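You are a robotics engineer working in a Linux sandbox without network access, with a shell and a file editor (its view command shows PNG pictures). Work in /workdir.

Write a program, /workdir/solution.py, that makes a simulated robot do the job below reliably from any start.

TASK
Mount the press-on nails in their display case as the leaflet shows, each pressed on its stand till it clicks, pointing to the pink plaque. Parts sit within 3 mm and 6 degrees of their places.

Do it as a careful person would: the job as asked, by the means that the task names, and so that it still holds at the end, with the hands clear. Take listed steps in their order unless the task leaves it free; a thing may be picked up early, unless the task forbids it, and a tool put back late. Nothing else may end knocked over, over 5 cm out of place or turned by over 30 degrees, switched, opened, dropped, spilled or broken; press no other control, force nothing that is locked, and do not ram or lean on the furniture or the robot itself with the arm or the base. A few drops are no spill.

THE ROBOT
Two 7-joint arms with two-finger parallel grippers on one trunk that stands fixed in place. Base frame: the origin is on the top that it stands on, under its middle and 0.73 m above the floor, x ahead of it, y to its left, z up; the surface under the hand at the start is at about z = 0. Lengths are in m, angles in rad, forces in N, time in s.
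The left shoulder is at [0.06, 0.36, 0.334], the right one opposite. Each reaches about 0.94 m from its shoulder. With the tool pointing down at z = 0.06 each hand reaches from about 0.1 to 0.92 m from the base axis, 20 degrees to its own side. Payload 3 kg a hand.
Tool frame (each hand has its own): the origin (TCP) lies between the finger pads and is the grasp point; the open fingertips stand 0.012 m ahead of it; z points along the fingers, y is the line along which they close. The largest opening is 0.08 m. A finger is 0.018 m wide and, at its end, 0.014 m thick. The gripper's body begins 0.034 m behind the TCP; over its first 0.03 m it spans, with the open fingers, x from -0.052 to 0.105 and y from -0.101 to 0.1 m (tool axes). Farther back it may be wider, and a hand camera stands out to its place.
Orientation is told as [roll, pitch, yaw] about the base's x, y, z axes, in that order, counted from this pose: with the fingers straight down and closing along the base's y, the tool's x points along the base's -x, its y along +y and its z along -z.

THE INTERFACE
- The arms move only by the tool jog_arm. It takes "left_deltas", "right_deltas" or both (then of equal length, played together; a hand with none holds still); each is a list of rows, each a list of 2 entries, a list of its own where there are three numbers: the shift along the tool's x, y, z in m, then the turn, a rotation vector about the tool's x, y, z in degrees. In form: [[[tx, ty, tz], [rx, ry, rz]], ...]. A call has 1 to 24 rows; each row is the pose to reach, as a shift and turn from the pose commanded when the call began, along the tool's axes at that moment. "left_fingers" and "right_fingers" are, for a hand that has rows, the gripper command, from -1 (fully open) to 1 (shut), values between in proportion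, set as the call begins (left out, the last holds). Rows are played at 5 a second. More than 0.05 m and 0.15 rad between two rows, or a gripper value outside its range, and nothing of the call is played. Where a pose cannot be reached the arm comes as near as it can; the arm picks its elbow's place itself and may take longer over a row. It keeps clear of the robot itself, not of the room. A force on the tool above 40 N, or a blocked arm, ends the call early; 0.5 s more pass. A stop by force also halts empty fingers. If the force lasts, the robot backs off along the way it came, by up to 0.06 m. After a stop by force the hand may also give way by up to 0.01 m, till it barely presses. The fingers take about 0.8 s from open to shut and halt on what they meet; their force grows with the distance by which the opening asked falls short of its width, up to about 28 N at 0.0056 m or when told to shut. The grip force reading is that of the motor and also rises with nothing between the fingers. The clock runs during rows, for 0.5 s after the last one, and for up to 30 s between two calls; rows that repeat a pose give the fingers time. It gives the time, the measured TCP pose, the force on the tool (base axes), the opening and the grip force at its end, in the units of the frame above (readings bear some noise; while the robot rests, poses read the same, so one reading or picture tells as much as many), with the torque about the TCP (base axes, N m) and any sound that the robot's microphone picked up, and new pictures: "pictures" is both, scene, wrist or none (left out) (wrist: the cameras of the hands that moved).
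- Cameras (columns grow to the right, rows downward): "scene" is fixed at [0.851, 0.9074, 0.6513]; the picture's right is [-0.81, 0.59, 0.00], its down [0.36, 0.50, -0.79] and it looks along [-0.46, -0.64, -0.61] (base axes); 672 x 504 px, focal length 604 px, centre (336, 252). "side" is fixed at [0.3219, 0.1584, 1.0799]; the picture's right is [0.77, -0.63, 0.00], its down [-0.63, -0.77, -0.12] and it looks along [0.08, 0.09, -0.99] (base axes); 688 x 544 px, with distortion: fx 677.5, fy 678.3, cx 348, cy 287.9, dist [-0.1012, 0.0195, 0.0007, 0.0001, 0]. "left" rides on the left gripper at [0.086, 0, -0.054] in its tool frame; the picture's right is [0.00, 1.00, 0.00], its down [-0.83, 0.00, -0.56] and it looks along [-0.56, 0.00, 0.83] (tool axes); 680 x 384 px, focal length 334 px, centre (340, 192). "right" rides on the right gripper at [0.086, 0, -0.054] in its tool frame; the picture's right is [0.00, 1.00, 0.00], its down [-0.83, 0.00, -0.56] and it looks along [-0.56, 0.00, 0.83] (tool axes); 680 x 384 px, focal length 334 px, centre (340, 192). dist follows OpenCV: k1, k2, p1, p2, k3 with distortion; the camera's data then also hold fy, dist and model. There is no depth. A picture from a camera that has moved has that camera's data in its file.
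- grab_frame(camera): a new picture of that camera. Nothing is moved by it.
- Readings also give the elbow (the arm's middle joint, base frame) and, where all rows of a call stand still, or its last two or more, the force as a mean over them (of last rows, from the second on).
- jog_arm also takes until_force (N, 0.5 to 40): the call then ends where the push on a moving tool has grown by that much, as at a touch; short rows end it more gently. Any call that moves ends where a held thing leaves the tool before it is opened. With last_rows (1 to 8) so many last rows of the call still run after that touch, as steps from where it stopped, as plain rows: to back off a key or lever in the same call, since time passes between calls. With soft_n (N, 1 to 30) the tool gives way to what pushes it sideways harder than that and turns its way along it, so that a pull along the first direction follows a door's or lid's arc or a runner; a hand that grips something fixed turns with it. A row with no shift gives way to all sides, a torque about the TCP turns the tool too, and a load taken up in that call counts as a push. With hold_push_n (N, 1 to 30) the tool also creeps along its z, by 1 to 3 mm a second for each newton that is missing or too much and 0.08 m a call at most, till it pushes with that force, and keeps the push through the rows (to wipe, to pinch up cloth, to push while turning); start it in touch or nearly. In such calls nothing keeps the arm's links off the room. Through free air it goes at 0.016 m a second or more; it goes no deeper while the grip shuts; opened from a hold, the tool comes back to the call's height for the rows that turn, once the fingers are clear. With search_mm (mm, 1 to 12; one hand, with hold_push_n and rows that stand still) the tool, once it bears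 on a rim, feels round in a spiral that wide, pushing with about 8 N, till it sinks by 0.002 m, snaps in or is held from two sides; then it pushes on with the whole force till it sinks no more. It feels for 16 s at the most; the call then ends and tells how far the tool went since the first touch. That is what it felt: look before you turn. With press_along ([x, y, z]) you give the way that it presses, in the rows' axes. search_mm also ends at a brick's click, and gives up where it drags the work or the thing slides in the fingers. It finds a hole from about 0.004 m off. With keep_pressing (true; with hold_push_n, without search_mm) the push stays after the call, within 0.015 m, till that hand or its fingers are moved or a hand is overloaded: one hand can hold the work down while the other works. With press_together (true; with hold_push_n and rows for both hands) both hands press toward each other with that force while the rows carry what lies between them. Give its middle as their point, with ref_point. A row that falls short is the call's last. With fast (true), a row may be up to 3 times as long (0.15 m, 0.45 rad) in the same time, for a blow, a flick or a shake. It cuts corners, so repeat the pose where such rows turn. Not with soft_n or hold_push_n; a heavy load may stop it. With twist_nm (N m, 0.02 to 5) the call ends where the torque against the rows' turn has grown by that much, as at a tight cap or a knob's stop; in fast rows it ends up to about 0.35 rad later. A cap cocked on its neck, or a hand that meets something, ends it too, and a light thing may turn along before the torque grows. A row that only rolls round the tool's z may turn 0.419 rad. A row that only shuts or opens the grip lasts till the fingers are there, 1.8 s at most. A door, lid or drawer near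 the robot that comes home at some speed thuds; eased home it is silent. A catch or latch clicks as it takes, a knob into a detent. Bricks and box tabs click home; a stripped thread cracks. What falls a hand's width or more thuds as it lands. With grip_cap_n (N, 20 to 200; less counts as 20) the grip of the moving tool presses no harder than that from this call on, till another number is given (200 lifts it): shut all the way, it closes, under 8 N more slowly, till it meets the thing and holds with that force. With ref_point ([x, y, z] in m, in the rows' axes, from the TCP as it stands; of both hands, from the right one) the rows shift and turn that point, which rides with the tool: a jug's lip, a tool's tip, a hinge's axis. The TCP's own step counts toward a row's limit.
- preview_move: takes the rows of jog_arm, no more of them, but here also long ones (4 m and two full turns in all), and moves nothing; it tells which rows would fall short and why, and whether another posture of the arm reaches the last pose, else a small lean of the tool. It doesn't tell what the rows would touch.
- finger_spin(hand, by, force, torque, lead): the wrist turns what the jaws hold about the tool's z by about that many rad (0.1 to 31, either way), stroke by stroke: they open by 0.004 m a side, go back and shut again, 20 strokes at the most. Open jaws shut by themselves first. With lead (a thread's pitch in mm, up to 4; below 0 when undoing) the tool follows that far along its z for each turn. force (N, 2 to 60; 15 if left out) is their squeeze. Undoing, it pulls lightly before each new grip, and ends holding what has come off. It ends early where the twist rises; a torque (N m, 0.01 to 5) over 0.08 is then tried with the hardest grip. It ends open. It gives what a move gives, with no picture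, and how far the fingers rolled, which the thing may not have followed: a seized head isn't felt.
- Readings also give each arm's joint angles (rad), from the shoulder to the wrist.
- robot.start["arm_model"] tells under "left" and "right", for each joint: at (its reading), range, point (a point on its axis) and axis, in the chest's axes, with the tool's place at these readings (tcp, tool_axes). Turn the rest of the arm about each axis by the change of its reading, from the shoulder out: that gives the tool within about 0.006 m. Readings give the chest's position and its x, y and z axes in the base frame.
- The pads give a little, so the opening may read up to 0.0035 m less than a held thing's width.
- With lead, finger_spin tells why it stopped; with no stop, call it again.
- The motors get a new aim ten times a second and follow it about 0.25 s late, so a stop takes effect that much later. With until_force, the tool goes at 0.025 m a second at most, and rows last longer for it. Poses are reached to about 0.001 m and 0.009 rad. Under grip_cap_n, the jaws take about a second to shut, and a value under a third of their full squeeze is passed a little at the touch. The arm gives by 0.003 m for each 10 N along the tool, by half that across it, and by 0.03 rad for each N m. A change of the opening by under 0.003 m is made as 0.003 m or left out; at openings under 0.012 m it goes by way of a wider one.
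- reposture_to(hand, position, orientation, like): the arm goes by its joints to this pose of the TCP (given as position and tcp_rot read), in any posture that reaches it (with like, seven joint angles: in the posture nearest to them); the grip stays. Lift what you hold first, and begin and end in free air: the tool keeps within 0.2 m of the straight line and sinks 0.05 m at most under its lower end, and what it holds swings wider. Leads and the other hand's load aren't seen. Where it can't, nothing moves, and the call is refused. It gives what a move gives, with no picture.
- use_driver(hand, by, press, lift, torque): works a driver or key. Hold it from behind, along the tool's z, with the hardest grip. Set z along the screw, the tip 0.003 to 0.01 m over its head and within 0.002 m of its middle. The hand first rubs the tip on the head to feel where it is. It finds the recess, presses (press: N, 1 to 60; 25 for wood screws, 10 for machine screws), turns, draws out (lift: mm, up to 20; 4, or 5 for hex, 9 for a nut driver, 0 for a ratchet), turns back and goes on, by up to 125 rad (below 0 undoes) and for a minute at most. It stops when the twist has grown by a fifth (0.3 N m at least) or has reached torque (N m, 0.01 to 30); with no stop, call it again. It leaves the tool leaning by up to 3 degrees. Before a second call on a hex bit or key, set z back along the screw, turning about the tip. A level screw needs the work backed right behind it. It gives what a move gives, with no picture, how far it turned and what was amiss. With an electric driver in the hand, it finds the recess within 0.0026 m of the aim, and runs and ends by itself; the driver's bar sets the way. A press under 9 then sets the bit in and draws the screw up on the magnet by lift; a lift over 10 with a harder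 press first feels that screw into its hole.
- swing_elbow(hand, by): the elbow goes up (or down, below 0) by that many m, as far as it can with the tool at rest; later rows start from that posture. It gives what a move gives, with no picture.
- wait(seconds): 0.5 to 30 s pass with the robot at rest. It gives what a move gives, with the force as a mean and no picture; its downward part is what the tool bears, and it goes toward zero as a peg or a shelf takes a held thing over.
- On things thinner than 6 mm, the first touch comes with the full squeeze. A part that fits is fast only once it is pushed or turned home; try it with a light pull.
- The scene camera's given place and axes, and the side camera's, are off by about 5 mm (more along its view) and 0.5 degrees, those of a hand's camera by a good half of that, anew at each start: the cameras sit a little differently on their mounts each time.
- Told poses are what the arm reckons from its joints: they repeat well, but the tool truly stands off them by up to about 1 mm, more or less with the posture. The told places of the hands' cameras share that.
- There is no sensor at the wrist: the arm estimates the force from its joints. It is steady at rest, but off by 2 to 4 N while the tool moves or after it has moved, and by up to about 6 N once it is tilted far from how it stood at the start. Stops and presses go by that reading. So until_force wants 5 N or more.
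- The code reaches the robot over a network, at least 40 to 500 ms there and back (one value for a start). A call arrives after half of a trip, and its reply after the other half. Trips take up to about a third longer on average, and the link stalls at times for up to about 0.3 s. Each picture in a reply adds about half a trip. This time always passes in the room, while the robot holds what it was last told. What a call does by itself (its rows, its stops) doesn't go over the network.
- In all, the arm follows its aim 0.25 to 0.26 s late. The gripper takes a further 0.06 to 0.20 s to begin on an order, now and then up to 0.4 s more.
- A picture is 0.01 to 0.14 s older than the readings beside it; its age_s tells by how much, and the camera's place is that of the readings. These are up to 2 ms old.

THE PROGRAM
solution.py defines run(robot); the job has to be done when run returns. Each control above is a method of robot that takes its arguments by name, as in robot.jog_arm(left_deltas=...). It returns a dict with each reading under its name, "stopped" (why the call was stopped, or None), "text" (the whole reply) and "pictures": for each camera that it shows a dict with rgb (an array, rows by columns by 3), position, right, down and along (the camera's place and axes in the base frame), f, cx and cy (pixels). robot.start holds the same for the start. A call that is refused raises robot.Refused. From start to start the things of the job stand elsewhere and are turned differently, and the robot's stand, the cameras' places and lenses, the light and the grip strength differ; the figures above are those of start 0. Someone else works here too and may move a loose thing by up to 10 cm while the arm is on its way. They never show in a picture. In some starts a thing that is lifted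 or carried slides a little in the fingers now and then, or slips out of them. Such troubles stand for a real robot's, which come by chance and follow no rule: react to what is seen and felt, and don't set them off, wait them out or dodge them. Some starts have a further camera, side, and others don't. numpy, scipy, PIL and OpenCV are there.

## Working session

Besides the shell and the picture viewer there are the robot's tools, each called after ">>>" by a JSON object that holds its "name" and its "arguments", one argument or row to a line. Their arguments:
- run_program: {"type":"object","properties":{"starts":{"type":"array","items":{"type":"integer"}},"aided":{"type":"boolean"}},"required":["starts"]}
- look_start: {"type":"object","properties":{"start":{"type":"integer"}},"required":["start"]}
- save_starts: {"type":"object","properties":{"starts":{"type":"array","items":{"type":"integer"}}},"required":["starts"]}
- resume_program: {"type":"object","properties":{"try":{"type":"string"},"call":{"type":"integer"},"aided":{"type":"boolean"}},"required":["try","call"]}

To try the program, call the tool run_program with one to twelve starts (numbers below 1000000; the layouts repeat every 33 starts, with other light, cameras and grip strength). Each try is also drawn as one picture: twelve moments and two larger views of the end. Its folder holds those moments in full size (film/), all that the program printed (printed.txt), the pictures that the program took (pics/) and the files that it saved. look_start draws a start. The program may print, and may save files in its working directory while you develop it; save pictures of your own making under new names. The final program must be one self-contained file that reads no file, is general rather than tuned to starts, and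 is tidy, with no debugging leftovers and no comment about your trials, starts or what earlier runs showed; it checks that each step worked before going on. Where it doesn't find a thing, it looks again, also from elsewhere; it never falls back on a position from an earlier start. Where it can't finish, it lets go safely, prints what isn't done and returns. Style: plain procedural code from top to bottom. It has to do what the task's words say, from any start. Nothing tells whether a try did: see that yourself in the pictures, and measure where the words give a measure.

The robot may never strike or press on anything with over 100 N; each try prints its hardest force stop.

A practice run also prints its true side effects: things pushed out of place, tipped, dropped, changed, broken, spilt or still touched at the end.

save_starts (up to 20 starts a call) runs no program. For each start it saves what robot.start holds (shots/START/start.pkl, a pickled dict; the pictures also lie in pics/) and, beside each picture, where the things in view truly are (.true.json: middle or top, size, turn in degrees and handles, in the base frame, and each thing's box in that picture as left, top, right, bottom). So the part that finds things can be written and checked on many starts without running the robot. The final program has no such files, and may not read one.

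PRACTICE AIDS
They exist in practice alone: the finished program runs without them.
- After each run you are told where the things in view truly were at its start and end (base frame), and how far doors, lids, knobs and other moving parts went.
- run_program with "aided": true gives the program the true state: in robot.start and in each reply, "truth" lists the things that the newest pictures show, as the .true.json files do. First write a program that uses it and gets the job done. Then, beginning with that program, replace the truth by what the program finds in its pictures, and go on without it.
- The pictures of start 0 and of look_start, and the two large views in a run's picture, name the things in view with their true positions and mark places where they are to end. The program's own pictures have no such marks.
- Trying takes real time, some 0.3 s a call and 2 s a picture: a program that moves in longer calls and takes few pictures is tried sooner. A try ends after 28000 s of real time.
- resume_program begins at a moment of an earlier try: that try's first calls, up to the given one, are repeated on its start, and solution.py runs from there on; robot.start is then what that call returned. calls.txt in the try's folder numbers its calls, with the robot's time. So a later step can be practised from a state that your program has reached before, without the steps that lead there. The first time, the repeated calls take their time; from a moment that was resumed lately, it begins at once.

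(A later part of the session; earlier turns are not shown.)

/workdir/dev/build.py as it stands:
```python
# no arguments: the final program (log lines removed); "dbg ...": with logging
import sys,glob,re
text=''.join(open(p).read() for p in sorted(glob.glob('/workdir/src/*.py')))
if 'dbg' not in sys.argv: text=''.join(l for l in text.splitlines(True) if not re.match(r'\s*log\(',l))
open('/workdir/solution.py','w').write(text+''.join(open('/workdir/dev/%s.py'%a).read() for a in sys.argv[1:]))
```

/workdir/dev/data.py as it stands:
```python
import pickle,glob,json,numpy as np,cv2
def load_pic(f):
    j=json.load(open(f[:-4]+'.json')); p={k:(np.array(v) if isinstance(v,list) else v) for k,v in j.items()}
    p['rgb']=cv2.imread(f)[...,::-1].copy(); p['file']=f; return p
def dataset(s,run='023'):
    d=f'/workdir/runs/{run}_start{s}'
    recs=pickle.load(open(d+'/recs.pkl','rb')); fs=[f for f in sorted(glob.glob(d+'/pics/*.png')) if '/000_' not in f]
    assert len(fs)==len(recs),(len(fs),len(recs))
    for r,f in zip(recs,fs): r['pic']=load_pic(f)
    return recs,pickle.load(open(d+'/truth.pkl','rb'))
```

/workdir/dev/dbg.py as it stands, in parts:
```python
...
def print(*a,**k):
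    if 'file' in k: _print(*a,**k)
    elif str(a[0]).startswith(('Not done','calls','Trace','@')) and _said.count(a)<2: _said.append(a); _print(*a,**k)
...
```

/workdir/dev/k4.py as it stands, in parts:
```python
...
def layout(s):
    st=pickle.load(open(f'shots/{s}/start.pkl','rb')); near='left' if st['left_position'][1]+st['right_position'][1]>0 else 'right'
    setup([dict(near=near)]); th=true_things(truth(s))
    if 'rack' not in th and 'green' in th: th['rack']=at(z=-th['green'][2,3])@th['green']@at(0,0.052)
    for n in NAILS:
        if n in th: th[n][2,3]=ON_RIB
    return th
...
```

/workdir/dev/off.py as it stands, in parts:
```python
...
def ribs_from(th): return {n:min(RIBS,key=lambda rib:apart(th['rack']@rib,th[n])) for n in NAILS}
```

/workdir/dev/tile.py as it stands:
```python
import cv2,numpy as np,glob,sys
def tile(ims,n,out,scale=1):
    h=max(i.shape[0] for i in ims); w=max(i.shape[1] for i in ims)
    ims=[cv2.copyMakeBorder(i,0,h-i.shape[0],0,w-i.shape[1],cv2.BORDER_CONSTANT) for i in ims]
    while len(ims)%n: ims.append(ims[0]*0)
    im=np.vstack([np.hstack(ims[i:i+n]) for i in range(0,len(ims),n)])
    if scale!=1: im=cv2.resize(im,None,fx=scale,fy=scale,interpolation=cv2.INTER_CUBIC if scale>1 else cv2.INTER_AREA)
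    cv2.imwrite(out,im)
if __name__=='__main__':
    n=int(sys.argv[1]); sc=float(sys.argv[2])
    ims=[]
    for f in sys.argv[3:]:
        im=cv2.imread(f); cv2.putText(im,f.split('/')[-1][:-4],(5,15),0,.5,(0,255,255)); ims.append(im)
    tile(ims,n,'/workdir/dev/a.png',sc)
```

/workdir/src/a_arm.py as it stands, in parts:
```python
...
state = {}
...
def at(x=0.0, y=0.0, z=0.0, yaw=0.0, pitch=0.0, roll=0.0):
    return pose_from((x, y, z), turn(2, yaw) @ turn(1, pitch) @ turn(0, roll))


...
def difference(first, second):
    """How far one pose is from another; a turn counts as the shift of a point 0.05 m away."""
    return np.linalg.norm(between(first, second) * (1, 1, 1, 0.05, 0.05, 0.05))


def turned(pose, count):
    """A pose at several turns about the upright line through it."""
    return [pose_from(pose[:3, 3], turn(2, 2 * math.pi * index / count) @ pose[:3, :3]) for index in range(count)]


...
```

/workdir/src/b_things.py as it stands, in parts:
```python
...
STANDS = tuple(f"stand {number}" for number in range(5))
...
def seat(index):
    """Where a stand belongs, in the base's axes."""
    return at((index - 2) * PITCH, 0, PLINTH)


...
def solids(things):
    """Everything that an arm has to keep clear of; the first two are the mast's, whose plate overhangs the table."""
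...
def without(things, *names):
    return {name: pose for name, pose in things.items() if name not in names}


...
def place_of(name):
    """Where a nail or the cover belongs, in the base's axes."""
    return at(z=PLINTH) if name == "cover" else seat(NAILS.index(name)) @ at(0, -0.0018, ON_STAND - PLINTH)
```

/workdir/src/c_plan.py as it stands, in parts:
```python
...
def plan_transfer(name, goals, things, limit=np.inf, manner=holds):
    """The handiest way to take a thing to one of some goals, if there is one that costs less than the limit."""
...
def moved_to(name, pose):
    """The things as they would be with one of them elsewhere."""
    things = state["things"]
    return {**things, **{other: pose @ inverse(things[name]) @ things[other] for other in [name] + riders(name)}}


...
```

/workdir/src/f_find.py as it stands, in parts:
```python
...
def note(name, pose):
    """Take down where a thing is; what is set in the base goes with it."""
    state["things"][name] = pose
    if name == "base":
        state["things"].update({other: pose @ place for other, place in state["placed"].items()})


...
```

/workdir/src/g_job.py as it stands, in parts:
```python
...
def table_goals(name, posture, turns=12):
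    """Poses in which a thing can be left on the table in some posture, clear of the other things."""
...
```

>>> {"name": "run_program", "arguments": {
  "starts": [917,950,942,927,928,924,945,949,952,955,933,943]
}}

```text
start 917: the program ran to its end; ended at 1031 s after 535 calls; force stops 1, the hardest at 40 N; side effects: none; picture: runs/085_start917/film.png
truly, at the start (base frame, m): nail display base middle [0.244, -0.321, 0.011], turned 144.0 degrees; nail stand middle [0.083, -0.156, 0.023], turned 10.0 degrees; nail stand middle [0.362, 0.014, 0.023], turned 136.0 degrees; nail stand middle [0.364, -0.327, 0.023], turned 43.0 degrees; nail stand middle [0.1, -0.242, 0.023], turned 38.0 degrees; nail stand middle [0.3, 0.023, 0.023], turned -117.0 degrees; clear cover middle [0.383, -0.202, 0.034], turned -24.0 degrees; red nail tip middle [0.474, -0.349, 0.03], turned -44.0 degrees; blue nail tip middle [0.456, -0.457, 0.03], turned -44.0 degrees; white nail tip middle [0.401, -0.399, 0.03], turned 136.0 degrees; purple nail tip middle [0.508, -0.377, 0.03], turned 136.0 degrees; green nail tip middle [0.427, -0.429, 0.031], turned -44.0 degrees; leaflet middle [0.7, -0.028, 0.133], turned -43.0 degrees; nail drying block middle [0.463, -0.392, 0.016], turned -44.0 degrees
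truly, at the end (base frame, m): nail display base middle [0.271, -0.293, 0.011], turned 121.0 degrees; nail stand middle [0.251, -0.261, 0.037], turned 176.0 degrees; nail stand middle [0.29, -0.325, 0.037], turned -45.0 degrees; nail stand middle [0.31, -0.358, 0.037], turned 89.0 degrees; nail stand middle [0.232, -0.228, 0.037], turned 54.0 degrees; nail stand middle [0.271, -0.293, 0.037], turned -11.0 degrees; clear cover middle [0.271, -0.293, 0.048], turned 121.0 degrees; red nail tip middle [0.311, -0.357, 0.058], turned 123.0 degrees; blue nail tip middle [0.292, -0.324, 0.058], turned 120.0 degrees; white nail tip middle [0.273, -0.292, 0.058], turned 120.0 degrees; purple nail tip middle [0.253, -0.26, 0.058], turned 120.0 degrees; green nail tip middle [0.234, -0.227, 0.058], turned 120.0 degrees; nail drying block middle [0.491, -0.362, 0.016], turned -68.0 degrees
red nail: the red sits badly in the fingers

start 950: the program ran to its end; ended at 1342 s after 700 calls; force stops 0; side effects: none; picture: runs/085_start950/film.png
truly, at the start (base frame, m): nail display base middle [0.244, -0.321, 0.011], turned 144.0 degrees; nail stand middle [0.083, -0.156, 0.023], turned 10.0 degrees; nail stand middle [0.362, 0.014, 0.023], turned 136.0 degrees; nail stand middle [0.364, -0.327, 0.023], turned 43.0 degrees; nail stand middle [0.1, -0.242, 0.023], turned 38.0 degrees; nail stand middle [0.3, 0.023, 0.023], turned -117.0 degrees; clear cover middle [0.383, -0.202, 0.034], turned -24.0 degrees; red nail tip middle [0.474, -0.349, 0.03], turned -44.0 degrees; blue nail tip middle [0.456, -0.457, 0.03], turned -44.0 degrees; white nail tip middle [0.401, -0.399, 0.03], turned 136.0 degrees; purple nail tip middle [0.508, -0.377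, 0.03], turned 136.0 degrees; green nail tip middle [0.427, -0.429, 0.031], turned -44.0 degrees; leaflet middle [0.7, -0.028, 0.133], turned -43.0 degrees; nail drying block middle [0.463, -0.392, 0.016], turned -44.0 degrees
truly, at the end (base frame, m): nail display base middle [0.273, -0.294, 0.011], turned 120.0 degrees; nail stand middle [0.253, -0.261, 0.037], turned -66.0 degrees; nail stand middle [0.292, -0.327, 0.037], turned -34.0 degrees; nail stand middle [0.31, -0.36, 0.037], turned 89.0 degrees; nail stand middle [0.235, -0.229, 0.037], turned 53.0 degrees; nail stand middle [0.272, -0.294, 0.037], turned 122.0 degrees; clear cover middle [0.273, -0.295, 0.048], turned 120.0 degrees; red nail tip middle [0.312, -0.359, 0.058], turned 120.0 degrees; blue nail tip middle [0.293, -0.327, 0.058], turned 122.0 degrees; white nail tip middle [0.274, -0.293, 0.058], turned 119.0 degrees; purple nail tip middle [0.254, -0.26, 0.058], turned 123.0 degrees; green nail tip middle [0.236, -0.228, 0.058], turned 119.0 degrees; nail drying block middle [0.491, -0.363, 0.016], turned -68.0 degrees
stand in hole 2: the stand 0 slipped out of the fingers
stand in hole 2: the cover isn't where it was
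stand in hole 4: the stand 3 isn't where it was
red nail: the red isn't in its place
blue nail: the cover slipped out of the fingers

start 942: the program ran to its end; ended at 959 s after 515 calls; force stops 0; side effects: none; picture: runs/085_start942/film.png
truly, at the start (base frame, m): nail display base middle [0.253, -0.256, 0.011], turned 134.0 degrees; nail stand middle [0.414, -0.22, 0.023], turned -145.0 degrees; nail stand middle [0.331, -0.213, 0.023], turned -21.0 degrees; nail stand middle [0.218, -0.401, 0.023], turned 120.0 degrees; nail stand middle [0.027, -0.183, 0.023], turned 121.0 degrees; nail stand middle [0.2, -0.05, 0.023], turned -9.0 degrees; clear cover middle [0.538, -0.205, 0.034], turned -36.0 degrees; red nail tip middle [0.485, -0.333, 0.03], turned -55.0 degrees; blue nail tip middle [0.447, -0.436, 0.03], turned -55.0 degrees; white nail tip middle [0.404, -0.368, 0.03], turned 125.0 degrees; purple nail tip middle [0.513, -0.367, 0.03], turned 125.0 degrees; green nail tip middle [0.424, -0.403, 0.031], turned -55.0 degrees; leaflet middle [0.585, -0.008, 0.133], turned -47.0 degrees; nail drying block middle [0.466, -0.373, 0.016], turned -55.0 degrees
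truly, at the end (base frame, m): nail display base middle [0.279, -0.232, 0.011], turned 112.0 degrees; nail stand middle [0.293, -0.268, 0.037], turned -61.0 degrees; nail stand middle [0.308, -0.303, 0.037], turned -149.0 degrees; nail stand middle [0.251, -0.162, 0.037], turned -120.0 degrees; nail stand middle [0.265, -0.197, 0.037], turned -23.0 degrees; nail stand middle [0.28, -0.232, 0.037], turned 177.0 degrees; clear cover middle [0.279, -0.233, 0.048], turned -68.0 degrees; red nail tip middle [0.31, -0.302, 0.058], turned 114.0 degrees; blue nail tip middle [0.295, -0.267, 0.058], turned 110.0 degrees; white nail tip middle [0.281, -0.232, 0.058], turned 112.0 degrees; purple nail tip middle [0.267, -0.196, 0.058], turned 111.0 degrees; green nail tip middle [0.253, -0.161, 0.058], turned 115.0 degrees; nail drying block middle [0.466, -0.373, 0.016], turned -55.0 degrees; leaflet middle [0.585, -0.008, 0.133], turned -47.0 degrees
stand in hole 5: the right hand fell short: out of reach
blue nail: the blue sits badly in the fingers
green nail: the green sits badly in the fingers
green nail: the green isn't where it was

start 927: the program ran to its end; ended at 976 s after 528 calls; force stops 1, the hardest at 40 N; side effects: none; picture: runs/085_start927/film.png
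truly, at the start (base frame, m): nail display base middle [0.263, 0.443, 0.011], turned 43.0 degrees; nail stand middle [0.625, 0.204, 0.023], turned 169.0 degrees; nail stand middle [0.48, 0.279, 0.023], turned 24.0 degrees; nail stand middle [0.586, 0.389, 0.023], turned -71.0 degrees; nail stand middle [0.537, 0.266, 0.023], turned -172.0 degrees; nail stand middle [0.42, -0.014, 0.023], turned 147.0 degrees; clear cover middle [0.265, 0.145, 0.034], turned 146.0 degrees; red nail tip middle [0.265, -0.063, 0.03], turned -151.0 degrees; blue nail tip middle [0.167, -0.014, 0.03], turned -151.0 degrees; white nail tip middle [0.239, 0.021, 0.03], turned 29.0 degrees; purple nail tip middle [0.228, -0.087, 0.03], turned 29.0 degrees; green nail tip middle [0.202, 0.005, 0.031], turned -151.0 degrees; leaflet middle [0.649, 0.005, 0.133], turned -136.0 degrees; nail polish bottle middle [0.944, 0.159, 0.037], turned -131.0 degrees
truly, at the end (base frame, m): nail display base middle [0.299, 0.443, 0.011], turned 64.0 degrees; nail stand middle [0.316, 0.477, 0.037], turned 52.0 degrees; nail stand middle [0.265, 0.375, 0.037], turned 160.0 degrees; nail stand middle [0.299, 0.443, 0.037], turned -52.0 degrees; nail stand middle [0.282, 0.409, 0.037], turned 149.0 degrees; nail stand middle [0.332, 0.511, 0.037], turned -103.0 degrees; clear cover middle [0.265, 0.145, 0.034], turned 146.0 degrees; red nail tip middle [0.267, 0.374, 0.058], turned 64.0 degrees; blue nail tip middle [0.284, 0.409, 0.058], turned 66.0 degrees; white nail tip middle [0.312, 0.417, 0.02], turned 146.0 degrees; purple nail tip middle [0.238, -0.111, 0.03], turned 5.0 degrees; green nail tip middle [0.252, -0.016, 0.031], turned -175.0 degrees; nail polish bottle middle [0.23, -0.506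, 0.037], turned -149.0 degrees; nail drying block middle [0.256, -0.068, 0.016], turned -175.0 degrees; nail polish bottle middle [0.173, -0.612, 0.037], turned -128.0 degrees
red nail: the red sits badly in the fingers
blue nail: the blue sits badly in the fingers
white nail: the white isn't in its place
white nail: the white is out of reach
white nail: the white is out of reach
white nail: the white is out of reach
white nail: the white is out of reach
white nail: can't find the white
white nail: the white is out of reach
white nail: can't find the white
white nail: can't find the white
Not done: white nail, purple nail, green nail, cover

start 928: the program ran to its end; ended at 1235 s after 626 calls; force stops 0; side effects: none; picture: runs/085_start928/film.png
truly, at the start (base frame, m): nail display base middle [0.256, 0.371, 0.011], turned -159.0 degrees; nail stand middle [0.59, 0.503, 0.023], turned 64.0 degrees; nail stand middle [0.448, 0.463, 0.023], turned 168.0 degrees; nail stand middle [0.397, 0.274, 0.023], turned -176.0 degrees; nail stand middle [0.374, 0.538, 0.023], turned 99.0 degrees; nail stand middle [0.466, 0.353, 0.023], turned -157.0 degrees; clear cover middle [0.538, 0.247, 0.034], turned 25.0 degrees; red nail tip middle [0.141, 0.185, 0.03], turned -103.0 degrees; blue nail tip middle [0.04, 0.145, 0.03], turned -103.0 degrees; white nail tip middle [0.061, 0.222, 0.03], turned 77.0 degrees; purple nail tip middle [0.135, 0.141, 0.03], turned 77.0 degrees; green nail tip middle [0.049, 0.184, 0.031], turned -103.0 degrees; leaflet middle [0.696, 0.098, 0.133], turned -139.0 degrees
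truly, at the end (base frame, m): nail display base middle [0.284, 0.346, 0.011], turned -149.0 degrees; nail stand middle [0.219, 0.307, 0.037], turned -96.0 degrees; nail stand middle [0.283, 0.346, 0.037], turned 61.0 degrees; nail stand middle [0.349, 0.386, 0.037], turned -40.0 degrees; nail stand middle [0.252, 0.326, 0.037], turned 153.0 degrees; nail stand middle [0.316, 0.366, 0.037], turned 155.0 degrees; clear cover middle [0.284, 0.347, 0.048], turned 31.0 degrees; red nail tip middle [0.348, 0.387, 0.058], turned -149.0 degrees; blue nail tip middle [0.315, 0.367, 0.058], turned -150.0 degrees; white nail tip middle [0.283, 0.348, 0.058], turned -148.0 degrees; purple nail tip middle [0.251, 0.328, 0.058], turned -148.0 degrees; green nail tip middle [0.218, 0.308, 0.058], turned -148.0 degrees; nail drying block middle [0.128, 0.143, 0.016], turned -127.0 degrees
stand in hole 3: the stand 4 sits badly in the fingers
stand in hole 5: the stand 3 slipped out of the fingers

start 924: the program ran to its end; ended at 758 s after 426 calls; force stops 0; side effects: none; picture: runs/085_start924/film.png
truly, at the start (base frame, m): nail display base middle [0.269, 0.308, 0.011], turned -54.0 degrees; nail stand middle [0.462, 0.322, 0.023], turned -122.0 degrees; nail stand middle [0.359, 0.427, 0.023], turned 34.0 degrees; nail stand middle [0.542, 0.377, 0.023], turned -155.0 degrees; nail stand middle [0.61, 0.488, 0.023], turned 155.0 degrees; nail stand middle [0.391, 0.106, 0.023], turned -98.0 degrees; clear cover middle [0.47, 0.231, 0.034], turned -138.0 degrees; red nail tip middle [0.136, 0.153, 0.03], turned -137.0 degrees; blue nail tip middle [0.029, 0.176, 0.03], turned -137.0 degrees; white nail tip middle [0.09, 0.229, 0.03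], turned 43.0 degrees; purple nail tip middle [0.107, 0.12, 0.03], turned 43.0 degrees; green nail tip middle [0.059, 0.204, 0.031], turned -137.0 degrees; leaflet middle [0.703, 0.091, 0.133], turned -146.0 degrees
truly, at the end (base frame, m): nail display base middle [0.3, 0.285, 0.011], turned -76.0 degrees; nail stand middle [0.291, 0.322, 0.037], turned 11.0 degrees; nail stand middle [0.283, 0.359, 0.037], turned 137.0 degrees; nail stand middle [0.309, 0.248, 0.037], turned 142.0 degrees; nail stand middle [0.319, 0.212, 0.037], turned 109.0 degrees; nail stand middle [0.301, 0.286, 0.037], turned -85.0 degrees; clear cover middle [0.3, 0.286, 0.048], turned 104.0 degrees; red nail tip middle [0.281, 0.359, 0.058], turned -75.0 degrees; blue nail tip middle [0.29, 0.322, 0.058], turned -77.0 degrees; white nail tip middle [0.299, 0.285, 0.058], turned -75.0 degrees; purple nail tip middle [0.308, 0.247, 0.058], turned -76.0 degrees; green nail tip middle [0.317, 0.211, 0.058], turned -75.0 degrees; nail drying block middle [0.121, 0.137, 0.016], turned -161.0 degrees; leaflet middle [0.703, 0.091, 0.133], turned -146.0 degrees
stand in hole 1: the base isn't where it was

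start 945: the program ran to its end; ended at 1030 s after 585 calls; force stops 0; side effects: none; picture: runs/085_start945/film.png
truly, at the start (base frame, m): nail display base middle [0.153, -0.173, 0.011], turned -105.0 degrees; nail stand middle [0.459, -0.267, 0.023], turned 110.0 degrees; nail stand middle [0.322, -0.168, 0.023], turned -41.0 degrees; nail stand middle [0.286, -0.217, 0.023], turned 36.0 degrees; nail stand middle [0.205, 0.022, 0.023], turned 154.0 degrees; nail stand middle [0.116, 0.076, 0.023], turned -114.0 degrees; clear cover middle [0.432, -0.111, 0.034], turned -5.0 degrees; red nail tip middle [0.46, -0.416, 0.03], turned -73.0 degrees; blue nail tip middle [0.392, -0.502, 0.03], turned -73.0 degrees; white nail tip middle [0.372, -0.424, 0.03], turned 107.0 degrees; purple nail tip middle [0.477, -0.458, 0.03], turned 107.0 degrees; green nail tip middle [0.381, -0.463, 0.031], turned -73.0 degrees; leaflet middle [0.649, 0.029, 0.133], turned -47.0 degrees; nail drying block middle [0.43, -0.449, 0.016], turned -73.0 degrees
truly, at the end (base frame, m): nail display base middle [0.181, -0.147, 0.011], turned -82.0 degrees; nail stand middle [0.181, -0.147, 0.037], turned 44.0 degrees; nail stand middle [0.186, -0.185, 0.037], turned 178.0 degrees; nail stand middle [0.175, -0.109, 0.037], turned 90.0 degrees; nail stand middle [0.17, -0.072, 0.037], turned -47.0 degrees; nail stand middle [0.191, -0.222, 0.037], turned -92.0 degrees; clear cover middle [0.181, -0.147, 0.048], turned -82.0 degrees; red nail tip middle [0.169, -0.072, 0.058], turned -82.0 degrees; blue nail tip middle [0.174, -0.109, 0.058], turned -83.0 degrees; white nail tip middle [0.179, -0.147, 0.058], turned -79.0 degrees; purple nail tip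 middle [0.184, -0.185, 0.058], turned -82.0 degrees; green nail tip middle [0.19, -0.223, 0.058], turned -79.0 degrees; nail drying block middle [0.43, -0.409, 0.016], turned -97.0 degrees
stand in hole 5: the stand 2 slipped out of the fingers
stand in hole 5: there is no clear way for the left arm
white nail: the white slipped out of the fingers
white nail: the white slipped out of the fingers
white nail: the cover isn't where it was

start 949: the program ran to its end; ended at 975 s after 522 calls; force stops 0; side effects: none; picture: runs/085_start949/film.png
truly, at the start (base frame, m): nail display base middle [0.266, 0.337, 0.011], turned 126.0 degrees; nail stand middle [0.635, 0.214, 0.023], turned 31.0 degrees; nail stand middle [0.523, 0.29, 0.023], turned 22.0 degrees; nail stand middle [0.406, 0.417, 0.023], turned -75.0 degrees; nail stand middle [0.562, 0.184, 0.023], turned -52.0 degrees; nail stand middle [0.603, 0.345, 0.023], turned -173.0 degrees; clear cover middle [0.402, 0.118, 0.034], turned 169.0 degrees; red nail tip middle [0.314, -0.022, 0.03], turned -112.0 degrees; blue nail tip middle [0.207, -0.046, 0.03], turned -112.0 degrees; white nail tip middle [0.24, 0.027, 0.03], turned 68.0 degrees; purple nail tip middle [0.3, -0.064, 0.03], turned 68.0 degrees; green nail tip middle [0.222, -0.009, 0.031], turned -112.0 degrees; leaflet middle [0.674, 0.026, 0.133], turned -140.0 degrees; nail polish bottle middle [0.979, 0.194, 0.037], turned -131.0 degrees
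truly, at the end (base frame, m): nail display base middle [0.293, 0.308, 0.011], turned 103.0 degrees; nail stand middle [0.293, 0.308, 0.037], turned -176.0 degrees; nail stand middle [0.31, 0.233, 0.037], turned -179.0 degrees; nail stand middle [0.285, 0.345, 0.037], turned -32.0 degrees; nail stand middle [0.302, 0.271, 0.037], turned -99.0 degrees; nail stand middle [0.277, 0.382, 0.037], turned -86.0 degrees; clear cover middle [0.294, 0.308, 0.048], turned 103.0 degrees; red nail tip middle [0.312, 0.234, 0.058], turned 105.0 degrees; blue nail tip middle [0.304, 0.272, 0.058], turned 102.0 degrees; white nail tip middle [0.295, 0.308, 0.058], turned 103.0 degrees; purple nail tip middle [0.287, 0.346, 0.058], turned 102.0 degrees; green nail tip middle [0.279, 0.382, 0.058], turned 104.0 degrees
white nail: the white slipped out of the fingers
green nail: the green slipped out of the fingers
green nail: the white isn't in its place
green nail: the green is out of reach

start 952: the program ran to its end; ended at 1555 s after 867 calls; force stops 0; side effects: none; picture: runs/085_start952/film.png
truly, at the start (base frame, m): nail display base middle [0.191, 0.25, 0.011], turned 47.0 degrees; nail stand middle [0.353, 0.456, 0.023], turned -101.0 degrees; nail stand middle [0.426, 0.378, 0.023], turned -163.0 degrees; nail stand middle [0.256, 0.163, 0.023], turned 154.0 degrees; nail stand middle [0.57, 0.443, 0.023], turned 126.0 degrees; nail stand middle [0.336, 0.323, 0.023], turned 163.0 degrees; clear cover middle [0.526, 0.195, 0.034], turned 44.0 degrees; red nail tip middle [0.216, -0.055, 0.03], turned -148.0 degrees; blue nail tip middle [0.115, -0.012, 0.03], turned -148.0 degrees; white nail tip middle [0.185, 0.028, 0.03], turned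 32.0 degrees; purple nail tip middle [0.181, -0.082, 0.03], turned 32.0 degrees; green nail tip middle [0.149, 0.009, 0.031], turned -148.0 degrees; leaflet middle [0.601, 0.01, 0.133], turned -144.0 degrees
truly, at the end (base frame, m): nail display base middle [0.218, 0.223, 0.011], turned 48.0 degrees; nail stand middle [0.243, 0.251, 0.037], turned 13.0 degrees; nail stand middle [0.218, 0.222, 0.037], turned -38.0 degrees; nail stand middle [0.167, 0.166, 0.037], turned 125.0 degrees; nail stand middle [0.268, 0.279, 0.037], turned 178.0 degrees; nail stand middle [0.192, 0.194, 0.037], turned 61.0 degrees; clear cover middle [0.218, 0.223, 0.048], turned -132.0 degrees; red nail tip middle [0.168, 0.165, 0.058], turned 47.0 degrees; blue nail tip middle [0.194, 0.193, 0.058], turned 47.0 degrees; white nail tip middle [0.219, 0.221, 0.058], turned 47.0 degrees; purple nail tip middle [0.244, 0.25, 0.058], turned 49.0 degrees; green nail tip middle [0.269, 0.278, 0.058], turned 48.0 degrees; nail drying block middle [0.219, -0.035, 0.016], turned -135.0 degrees; leaflet middle [0.601, 0.01, 0.133], turned -144.0 degrees
stand in hole 3: the base isn't where it was
stand in hole 5: the stand 2 doesn't go in
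stand in hole 5: the stand 2 doesn't go in
stand in hole 5: the stand 2 slipped out of the fingers
red nail: the red isn't in its place
red nail: the right hand fell short: stopped in row 4 (right hand): the force on the tool changed by as much as was asked; the commanded pose now lies on the row's line, as far along as the tool got
red nail: the fingers didn't get the red
red nail: the right hand fell short: stopped in row 4 (right hand): the force on the tool changed by as much as was asked; the commanded pose now lies on the row's line, as far along as the tool got
red nail: the right hand fell short: stopped in row 5 (right hand): the force on the tool changed by as much as was asked; the commanded pose now lies on the row's line, as far along as the tool got
red nail: the red slipped out of the fingers
blue nail: the blue sits badly in the fingers
purple nail: the purple sits badly in the fingers
cover: the purple isn't in its place

start 955: the program ran to its end; ended at 758 s after 433 calls; force stops 0; side effects: none; picture: runs/085_start955/film.png
truly, at the start (base frame, m): nail display base middle [0.269, -0.315, 0.011], turned -127.0 degrees; nail stand middle [0.207, -0.168, 0.023], turned -12.0 degrees; nail stand middle [0.12, -0.089, 0.023], turned -46.0 degrees; nail stand middle [0.131, -0.201, 0.023], turned -78.0 degrees; nail stand middle [0.196, -0.254, 0.023], turned 153.0 degrees; nail stand middle [0.334, -0.122, 0.023], turned -155.0 degrees; clear cover middle [0.444, -0.108, 0.034], turned 145.0 degrees; red nail tip middle [0.503, -0.427, 0.03], turned -70.0 degrees; blue nail tip middle [0.439, -0.516, 0.03], turned -70.0 degrees; white nail tip middle [0.416, -0.44, 0.03], turned 110.0 degrees; purple nail tip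 middle [0.521, -0.468, 0.03], turned 110.0 degrees; green nail tip middle [0.426, -0.478, 0.031], turned -70.0 degrees; leaflet middle [0.573, 0.124, 0.133], turned -50.0 degrees; nail drying block middle [0.475, -0.461, 0.016], turned -70.0 degrees
truly, at the end (base frame, m): nail display base middle [0.291, -0.287, 0.011], turned -105.0 degrees; nail stand middle [0.311, -0.213, 0.037], turned 78.0 degrees; nail stand middle [0.302, -0.25, 0.037], turned 91.0 degrees; nail stand middle [0.291, -0.287, 0.037], turned -63.0 degrees; nail stand middle [0.271, -0.36, 0.037], turned 109.0 degrees; nail stand middle [0.281, -0.324, 0.037], turned 24.0 degrees; clear cover middle [0.291, -0.287, 0.048], turned 75.0 degrees; red nail tip middle [0.31, -0.213, 0.058], turned -104.0 degrees; blue nail tip middle [0.3, -0.249, 0.058], turned -105.0 degrees; white nail tip middle [0.289, -0.286, 0.058], turned -106.0 degrees; purple nail tip middle [0.279, -0.323, 0.058], turned -104.0 degrees; green nail tip middle [0.269, -0.36, 0.058], turned -105.0 degrees; nail drying block middle [0.475, -0.421, 0.016], turned -94.0 degrees

start 933: the program ran to its end; ended at 892 s after 444 calls; force stops 0; side effects: none; picture: runs/085_start933/film.png
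truly, at the start (base frame, m): nail display base middle [0.325, -0.249, 0.011], turned -44.0 degrees; nail stand middle [0.233, -0.089, 0.023], turned 157.0 degrees; nail stand middle [0.079, -0.046, 0.023], turned -63.0 degrees; nail stand middle [0.293, -0.423, 0.023], turned -162.0 degrees; nail stand middle [0.384, -0.191, 0.023], turned 81.0 degrees; nail stand middle [0.352, -0.106, 0.023], turned 143.0 degrees; clear cover middle [0.153, -0.266, 0.034], turned -56.0 degrees; red nail tip middle [0.504, -0.326, 0.03], turned -43.0 degrees; blue nail tip middle [0.487, -0.434, 0.03], turned -43.0 degrees; white nail tip middle [0.431, -0.377, 0.03], turned 137.0 degrees; purple nail tip middle [0.538, -0.353, 0.03], turned 137.0 degrees; green nail tip middle [0.458, -0.407, 0.031], turned -43.0 degrees; leaflet middle [0.65, -0.076, 0.133], turned -44.0 degrees; nail drying block middle [0.494, -0.369, 0.016], turned -43.0 degrees; nail polish bottle middle [1.036, -0.301, 0.037], turned -59.0 degrees
truly, at the end (base frame, m): nail display base middle [0.324, -0.247, 0.011], turned -44.0 degrees; nail stand middle [0.323, -0.248, 0.037], turned -157.0 degrees; nail stand middle [0.378, -0.301, 0.037], turned -2.0 degrees; nail stand middle [0.351, -0.274, 0.037], turned -161.0 degrees; nail stand middle [0.269, -0.194, 0.037], turned 54.0 degrees; nail stand middle [0.297, -0.221, 0.037], turned -126.0 degrees; clear cover middle [0.324, -0.247, 0.048], turned -44.0 degrees; red nail tip middle [0.268, -0.196, 0.058], turned -45.0 degrees; blue nail tip middle [0.295, -0.222, 0.058], turned -44.0 degrees; white nail tip middle [0.322, -0.249, 0.058], turned -44.0 degrees; purple nail tip middle [0.349, -0.275, 0.058], turned -44.0 degrees; green nail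 tip middle [0.377, -0.302, 0.058], turned -43.0 degrees; nail drying block middle [0.494, -0.369, 0.016], turned -43.0 degrees; leaflet middle [0.65, -0.076, 0.133], turned -44.0 degrees
white nail: the white sits badly in the fingers

start 943: the program ran to its end; ended at 1123 s after 603 calls; force stops 0; side effects: none; picture: runs/085_start943/film.png
truly, at the start (base frame, m): nail display base middle [0.249, -0.185, 0.011], turned 5.0 degrees; nail stand middle [0.134, -0.004, 0.023], turned 14.0 degrees; nail stand middle [0.329, 0.053, 0.023], turned 53.0 degrees; nail stand middle [0.073, -0.162, 0.023], turned -8.0 degrees; nail stand middle [0.197, 0.077, 0.023], turned 146.0 degrees; nail stand middle [0.149, 0.118, 0.023], turned -98.0 degrees; clear cover middle [0.415, -0.113, 0.034], turned -43.0 degrees; red nail tip middle [0.387, -0.364, 0.03], turned -60.0 degrees; blue nail tip middle [0.339, -0.462, 0.03], turned -60.0 degrees; white nail tip middle [0.303, -0.391, 0.03], turned 120.0 degrees; purple nail tip middle [0.412, -0.4, 0.03], turned 120.0 degrees; green nail tip middle [0.32, -0.427, 0.031], turned -60.0 degrees; leaflet middle [0.559, 0.1, 0.133], turned -39.0 degrees; nail drying block middle [0.365, -0.402, 0.016], turned -60.0 degrees; nail polish bottle middle [0.965, -0.23, 0.037], turned -59.0 degrees
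truly, at the end (base frame, m): nail display base middle [0.277, -0.157, 0.011], turned -18.0 degrees; nail stand middle [0.276, -0.157, 0.037], turned 173.0 degrees; nail stand middle [0.204, -0.133, 0.037], turned -85.0 degrees; nail stand middle [0.24, -0.145, 0.037], turned 33.0 degrees; nail stand middle [0.312, -0.169, 0.037], turned -170.0 degrees; nail stand middle [0.349, -0.181, 0.037], turned -135.0 degrees; clear cover middle [0.276, -0.157, 0.048], turned 161.0 degrees; red nail tip middle [0.204, -0.135, 0.058], turned -19.0 degrees; blue nail tip middle [0.24, -0.147, 0.058], turned -18.0 degrees; white nail tip middle [0.276, -0.159, 0.058], turned -18.0 degrees; purple nail tip middle [0.312, -0.171, 0.058], turned -19.0 degrees; green nail tip middle [0.348, -0.183, 0.058], turned -19.0 degrees; nail drying block middle [0.365, -0.402, 0.016], turned -60.0 degrees; leaflet middle [0.559, 0.1, 0.133], turned -39.0 degrees
white nail: there is no stand under the white nail
purple nail: the purple sits badly in the fingers
purple nail: the purple isn't in its place
green nail: the white isn't in its place
green nail: the green isn't in its place
```

```bash
cd /workdir; ls runs/085_start927 | head; grep -n -i "force\b.*stop\|stopped\|snap\|thud" runs/085_start927/calls.txt | tail -12 | cut -c1-200; sed -n '395,400p' runs/085_start927/calls.txt | cut -c1-200; ls runs/085_start927/pics/*.png | wc -l; ls runs/085_start927/film | head -20 | tr '\n' ' '
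```

```text
calls.txt
film
film.png
pics
printed.txt
solution.py
395 763.1 s grab_frame
396 771.8 s reposture_to
397 773.1 s reposture_to
398 774.5 s jog_arm
399 774.6 s grab_frame
400 778.0 s reposture_to
149
00_0s.png 01_23s.png 02_85s.png 03_139s.png 04_178s.png 05_249s.png 06_309s.png 07_431s.png 08_541s.png 09_668s.png 10_921s.png 11_976s.png 
```

View /workdir/runs/085_start927/film.png

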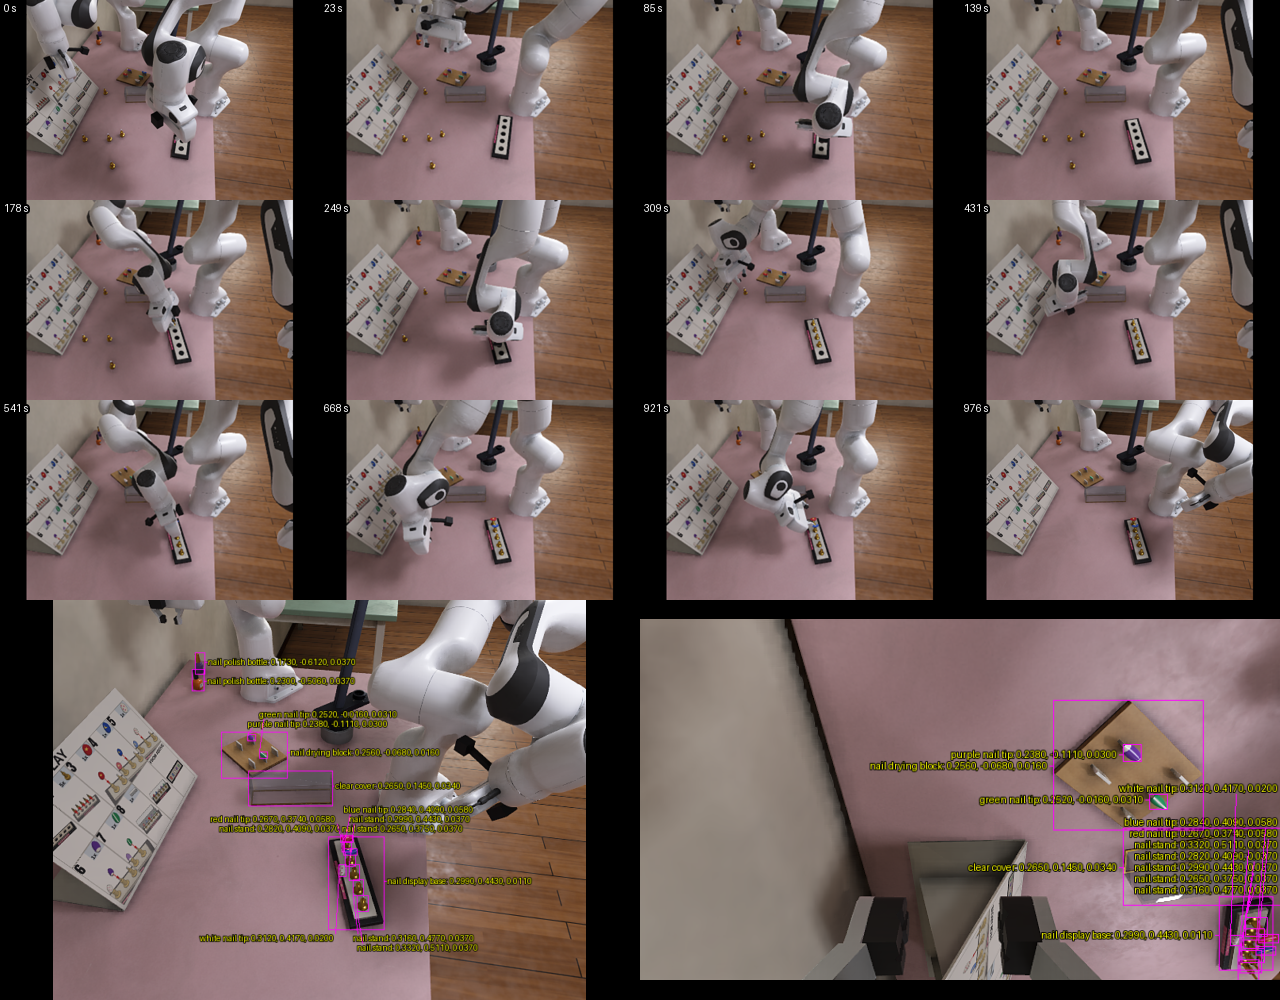

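```bash
cd /workdir; awk '$2>640 && $2<765{printf "%s:%s%s ",$1,substr($4,1,4),(NF>4?"["$5" "$6" "$7" "$8"]":"")}' runs/085_start927/calls.txt; echo; python3 - <<'E'
import glob,cv2,numpy as np
d='/workdir/runs/085_start927'
ts=[(int(l.split()[0]),float(l.split()[1])) for l in open(d+'/calls.txt') if 'grab_frame' in l]
fs=sorted((f for f in glob.glob(d+'/pics/*.png') if '/000_' not in f),key=lambda f:int(f.split('/')[-1].split('_')[0]))
sel=[(f,t) for f,t in zip(fs,ts) if 672<t[1]<764][:12]; ims=[]
for f,t in sel:
    im=cv2.imread(f)[84:384,160:520].copy(); cv2.putText(im,'%s %d %.0fs'%(f.split('/')[-1][:-4],*t),(4,14),0,.5,(0,255,255),1); ims.append(im)
while len(ims)%4: ims.append(ims[0]*0)
cv2.imwrite('/tmp/v.png',np.vstack([np.hstack(ims[i:i+4]) for i in range(0,len(ims),4)]))
E
```

```text
324:jog_ 325:grab 326:jog_ 327:jog_ 328:jog_ 329:jog_ 330:jog_ 331:jog_ 332:jog_ 333:jog_ 334:jog_ 335:grab 336:repo 337:repo 338:repo 339:repo 340:repo 341:jog_ 342:grab 343:jog_ 344:grab 345:jog_ 346:jog_ 347:jog_ 348:jog_ 349:jog_ 350:repo 351:repo 352:grab 353:jog_ 354:grab 355:jog_ 356:jog_ 357:jog_ 358:jog_ 359:jog_ 360:grab 361:jog_ 362:repo 363:grab 364:repo 365:grab 366:repo 367:grab 368:repo 369:grab 370:repo 371:grab 372:repo 373:grab 374:repo 375:grab 376:repo 377:grab 378:repo 379:grab 380:repo 381:jog_ 382:grab 383:repo 384:grab 385:repo 386:grab 387:repo 388:repo 389:repo 390:jog_ 391:grab 392:repo 393:grab 394:repo 395:grab 
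```

View /tmp/v.png

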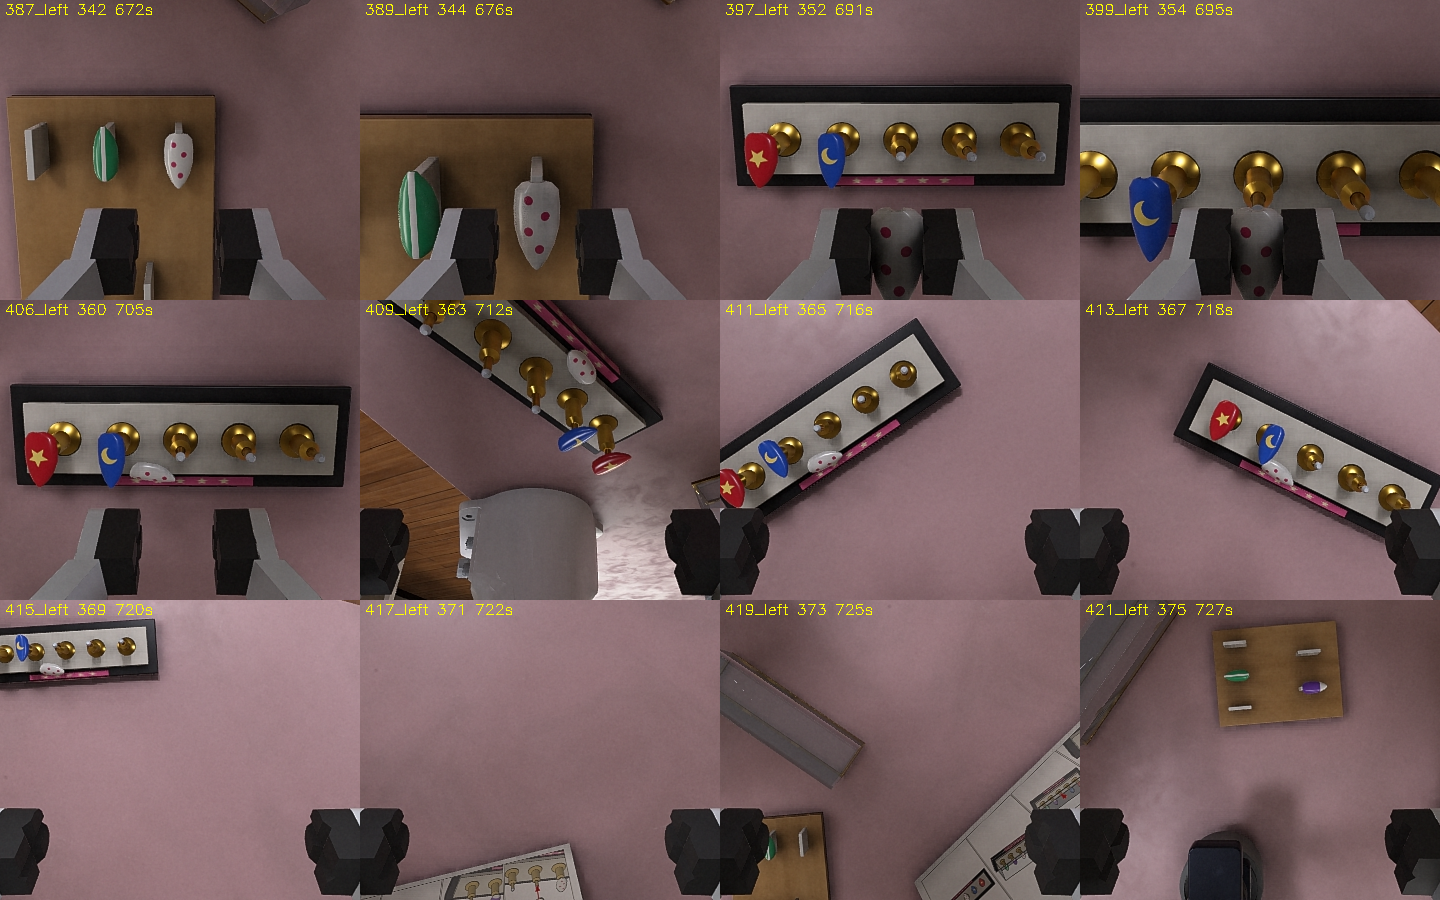

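```bash
cd /workdir; python3 dev/build.py dbg; cat dev/off.py | head -40 | cut -c1-220; cat runs/085_start927/pics/411_left.json | head -c 500; echo; cat > /tmp/t17.py <<'E'
import sys; sys.path.insert(0,'/workdir/dev')
from k4 import *
import off
def scene():
    th=layout(3); state['things']=th; state['home']=dict(th); state['ribs']=ribs_from(th)
    th.update(moved_to('rack',min(turned(at(.256,-.068,0,math.radians(-175)),2),key=lambda p:difference(p,th['rack']))))
    for i,n in enumerate(STANDS): state['placed'][n]=seat(i)
    for n in ('red','blue'): state['placed'][n]=place_of(n); state['clicked'].add(n)
    note('base',at(.299,.443,0,math.radians(64))); state['last seen']['white']=th['base']@place_of('white'); return th
if __name__=='__main__':
  for z in (.024,.017):
    for dy in (0,-.002):
        th=scene(); th['white']=at(*dy*th['base'][:3,1])@at(.312,.417,z,math.radians(146)); goals=table_goals('white',th['white'])
        print(z,dy,[(m.__name__,'%.1f'%plan_transfer('white',goals,th,manner=m)['cost'],len(m('white',th['white'],solids(without(th,'white'))))) for m in (holds,rough_holds,shoves)])
E
python3 /tmp/t17.py; python3 - <<'E'
import glob,cv2,numpy as np
d='/workdir/runs/085_start927'
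fs=sorted((f for f in glob.glob(d+'/pics/*.png') if '/000_' not in f),key=lambda f:int(f.split('/')[-1].split('_')[0]))
sel=[f for f in fs if int(f.split('/')[-1].split('_')[0])>425][:48]; ims=[]
for f in sel:
    im=cv2.resize(cv2.imread(f),(170,96),interpolation=cv2.INTER_AREA); cv2.putText(im,f.split('/')[-1][:3],(4,14),0,.45,(0,255,255),1); ims.append(im)
cv2.imwrite('/tmp/v.png',np.vstack([np.hstack(ims[i:i+8]) for i in range(0,len(ims),8)]))
E
```

```text
# offline harness: program pieces + dataset views
import sys,glob,pickle,re,ast,time; sys.path.insert(0,'/workdir/dev')
for f in sorted(glob.glob('/workdir/src/*.py')): exec(compile(open(f).read(),f,'exec'))
def log(*a,**k): pass
from data import *
from tile import tile
np.set_printoptions(suppress=True,linewidth=200,precision=2)
TRUE={'nail display base':'base','clear cover':'cover','leaflet':'leaflet','nail drying block':'rack'}
def true_things(T):
    out={}; k=0
    for t in T:
        n=TRUE.get(t['name']) or (t['name'].split()[0] if 'tip' in t['name'] else None)
        if t['name']=='nail stand': n='stand %d'%k; k+=1
        if n: out[n]=at(*t['centre'][:2],t['centre'][2] if n in NAILS else t['foot_top_z'][0],math.radians(t['yaw']))
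    return out
REST={True:[-1.3,-.1,0,2.3,0,.95,-.8],False:[.15,-.95,0,2.85,0,1.25,-.6]}
def setup(recs):
    near=recs[0]['near']; side=SIDE[near]
    state.update(near=near,along=np.array([1,side,0])/2**.5,inward=np.array([1,-side,0])/2**.5,mount={h:CAMERA for h in SIDE},things={},placed={},held=None,failed=[],home={}); state.update({'last seen':{},'askew':collect
    state['table tint']={h:np.float32([.22,.03,4.8]) for h in SIDE}
def view_of(r):
    h=r['hand']; tool=pose_from(*r['pose']) if isinstance(r['pose'],tuple) else r['pose']
    state['reading']={h+'_position':tool[:3,3],h+'_tcp_rot':Rotation.from_matrix((tool@DOWNWARD)[:3,:3]).as_euler('xyz'),h+'_width':r['width'],OTHER[h]+'_joint angles':REST[OTHER[h]==state['near']]}
    v=make_view(r['pic'],h); v['tag']=r['tag']; v['hand']=h; return v
COL=dict(table=(200,170,255),white=(255,255,255),dark=(40,40,40),plaque=(255,0,255),cover=(150,150,100),gold=(0,200,255),wood=(20,70,140),red=(0,0,255),blue=(255,0,0),green=(0,160,0),purple=(160,0,130))
def tint_pic(v): return (sum(v['tints'][k][...,None]*np.float32(c) for k,c in COL.items())*(.5+.5*v['open'][...,None])).astype('uint8')
def draw(v,items,box=None,z=1,gam=.7):
    im=(255*(v['rgb'][...,::-1]/255)**gam).astype('uint8')
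    if box is None: box=(0,0,680,384)
    x0,y0,w,h=[int(b) for b in box]; im=cv2.copyMakeBorder(im,200,200,200,200,0)[y0+200:y0+200+h,x0+200:x0+200+w]
    im=cv2.resize(im,None,fx=z,fy=z,interpolation=cv2.INTER_CUBIC)
    for shape,pose,*c in items:
        own,_,_=outline(v,shape,pose)
        for p in project(v,placed(pose,own)): cv2.circle(im,tuple(np.int32(((p-(x0,y0)+.5)*z-.5)*16)),int(8*z**.5),c[0] if c else (0,255,0),-1,cv2.LINE_AA,4)
    return im
def around(v,pose,w,h=None):
    h=h or w; c=project(v,pose[:3,3]).clip((-100+w/2,-100+h/2),(780-w/2,484-h/2)); return (c[0]-w/2,c[1]-h/2,w,h)
def prepared(s,keep=lambda r:True,run='023'):
    recs,T=dataset(s,run); setup(recs)
    for h in SIDE:
{"position": [0.3417, 0.4865, 0.2991], "right": [0.8666, 0.499, -0.0005], "down": [0.499, -0.8666, 0.0055], "along": [0.0023, -0.0051, -1.0], "f": 333.5, "cx": 340.0, "cy": 192.0, "age_s": 0.035}
0.024 0 [('holds', 'inf', 24), ('rough_holds', 'inf', 44), ('shoves', '12.8', 129)]
0.024 -0.002 [('holds', 'inf', 24), ('rough_holds', 'inf', 49), ('shoves', '12.0', 178)]
0.017 0 [('holds', 'inf', 24), ('rough_holds', 'inf', 44), ('shoves', '12.9', 183)]
0.017 -0.002 [('holds', 'inf', 24), ('rough_holds', 'inf', 49), ('shoves', '16.4', 13)]
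```

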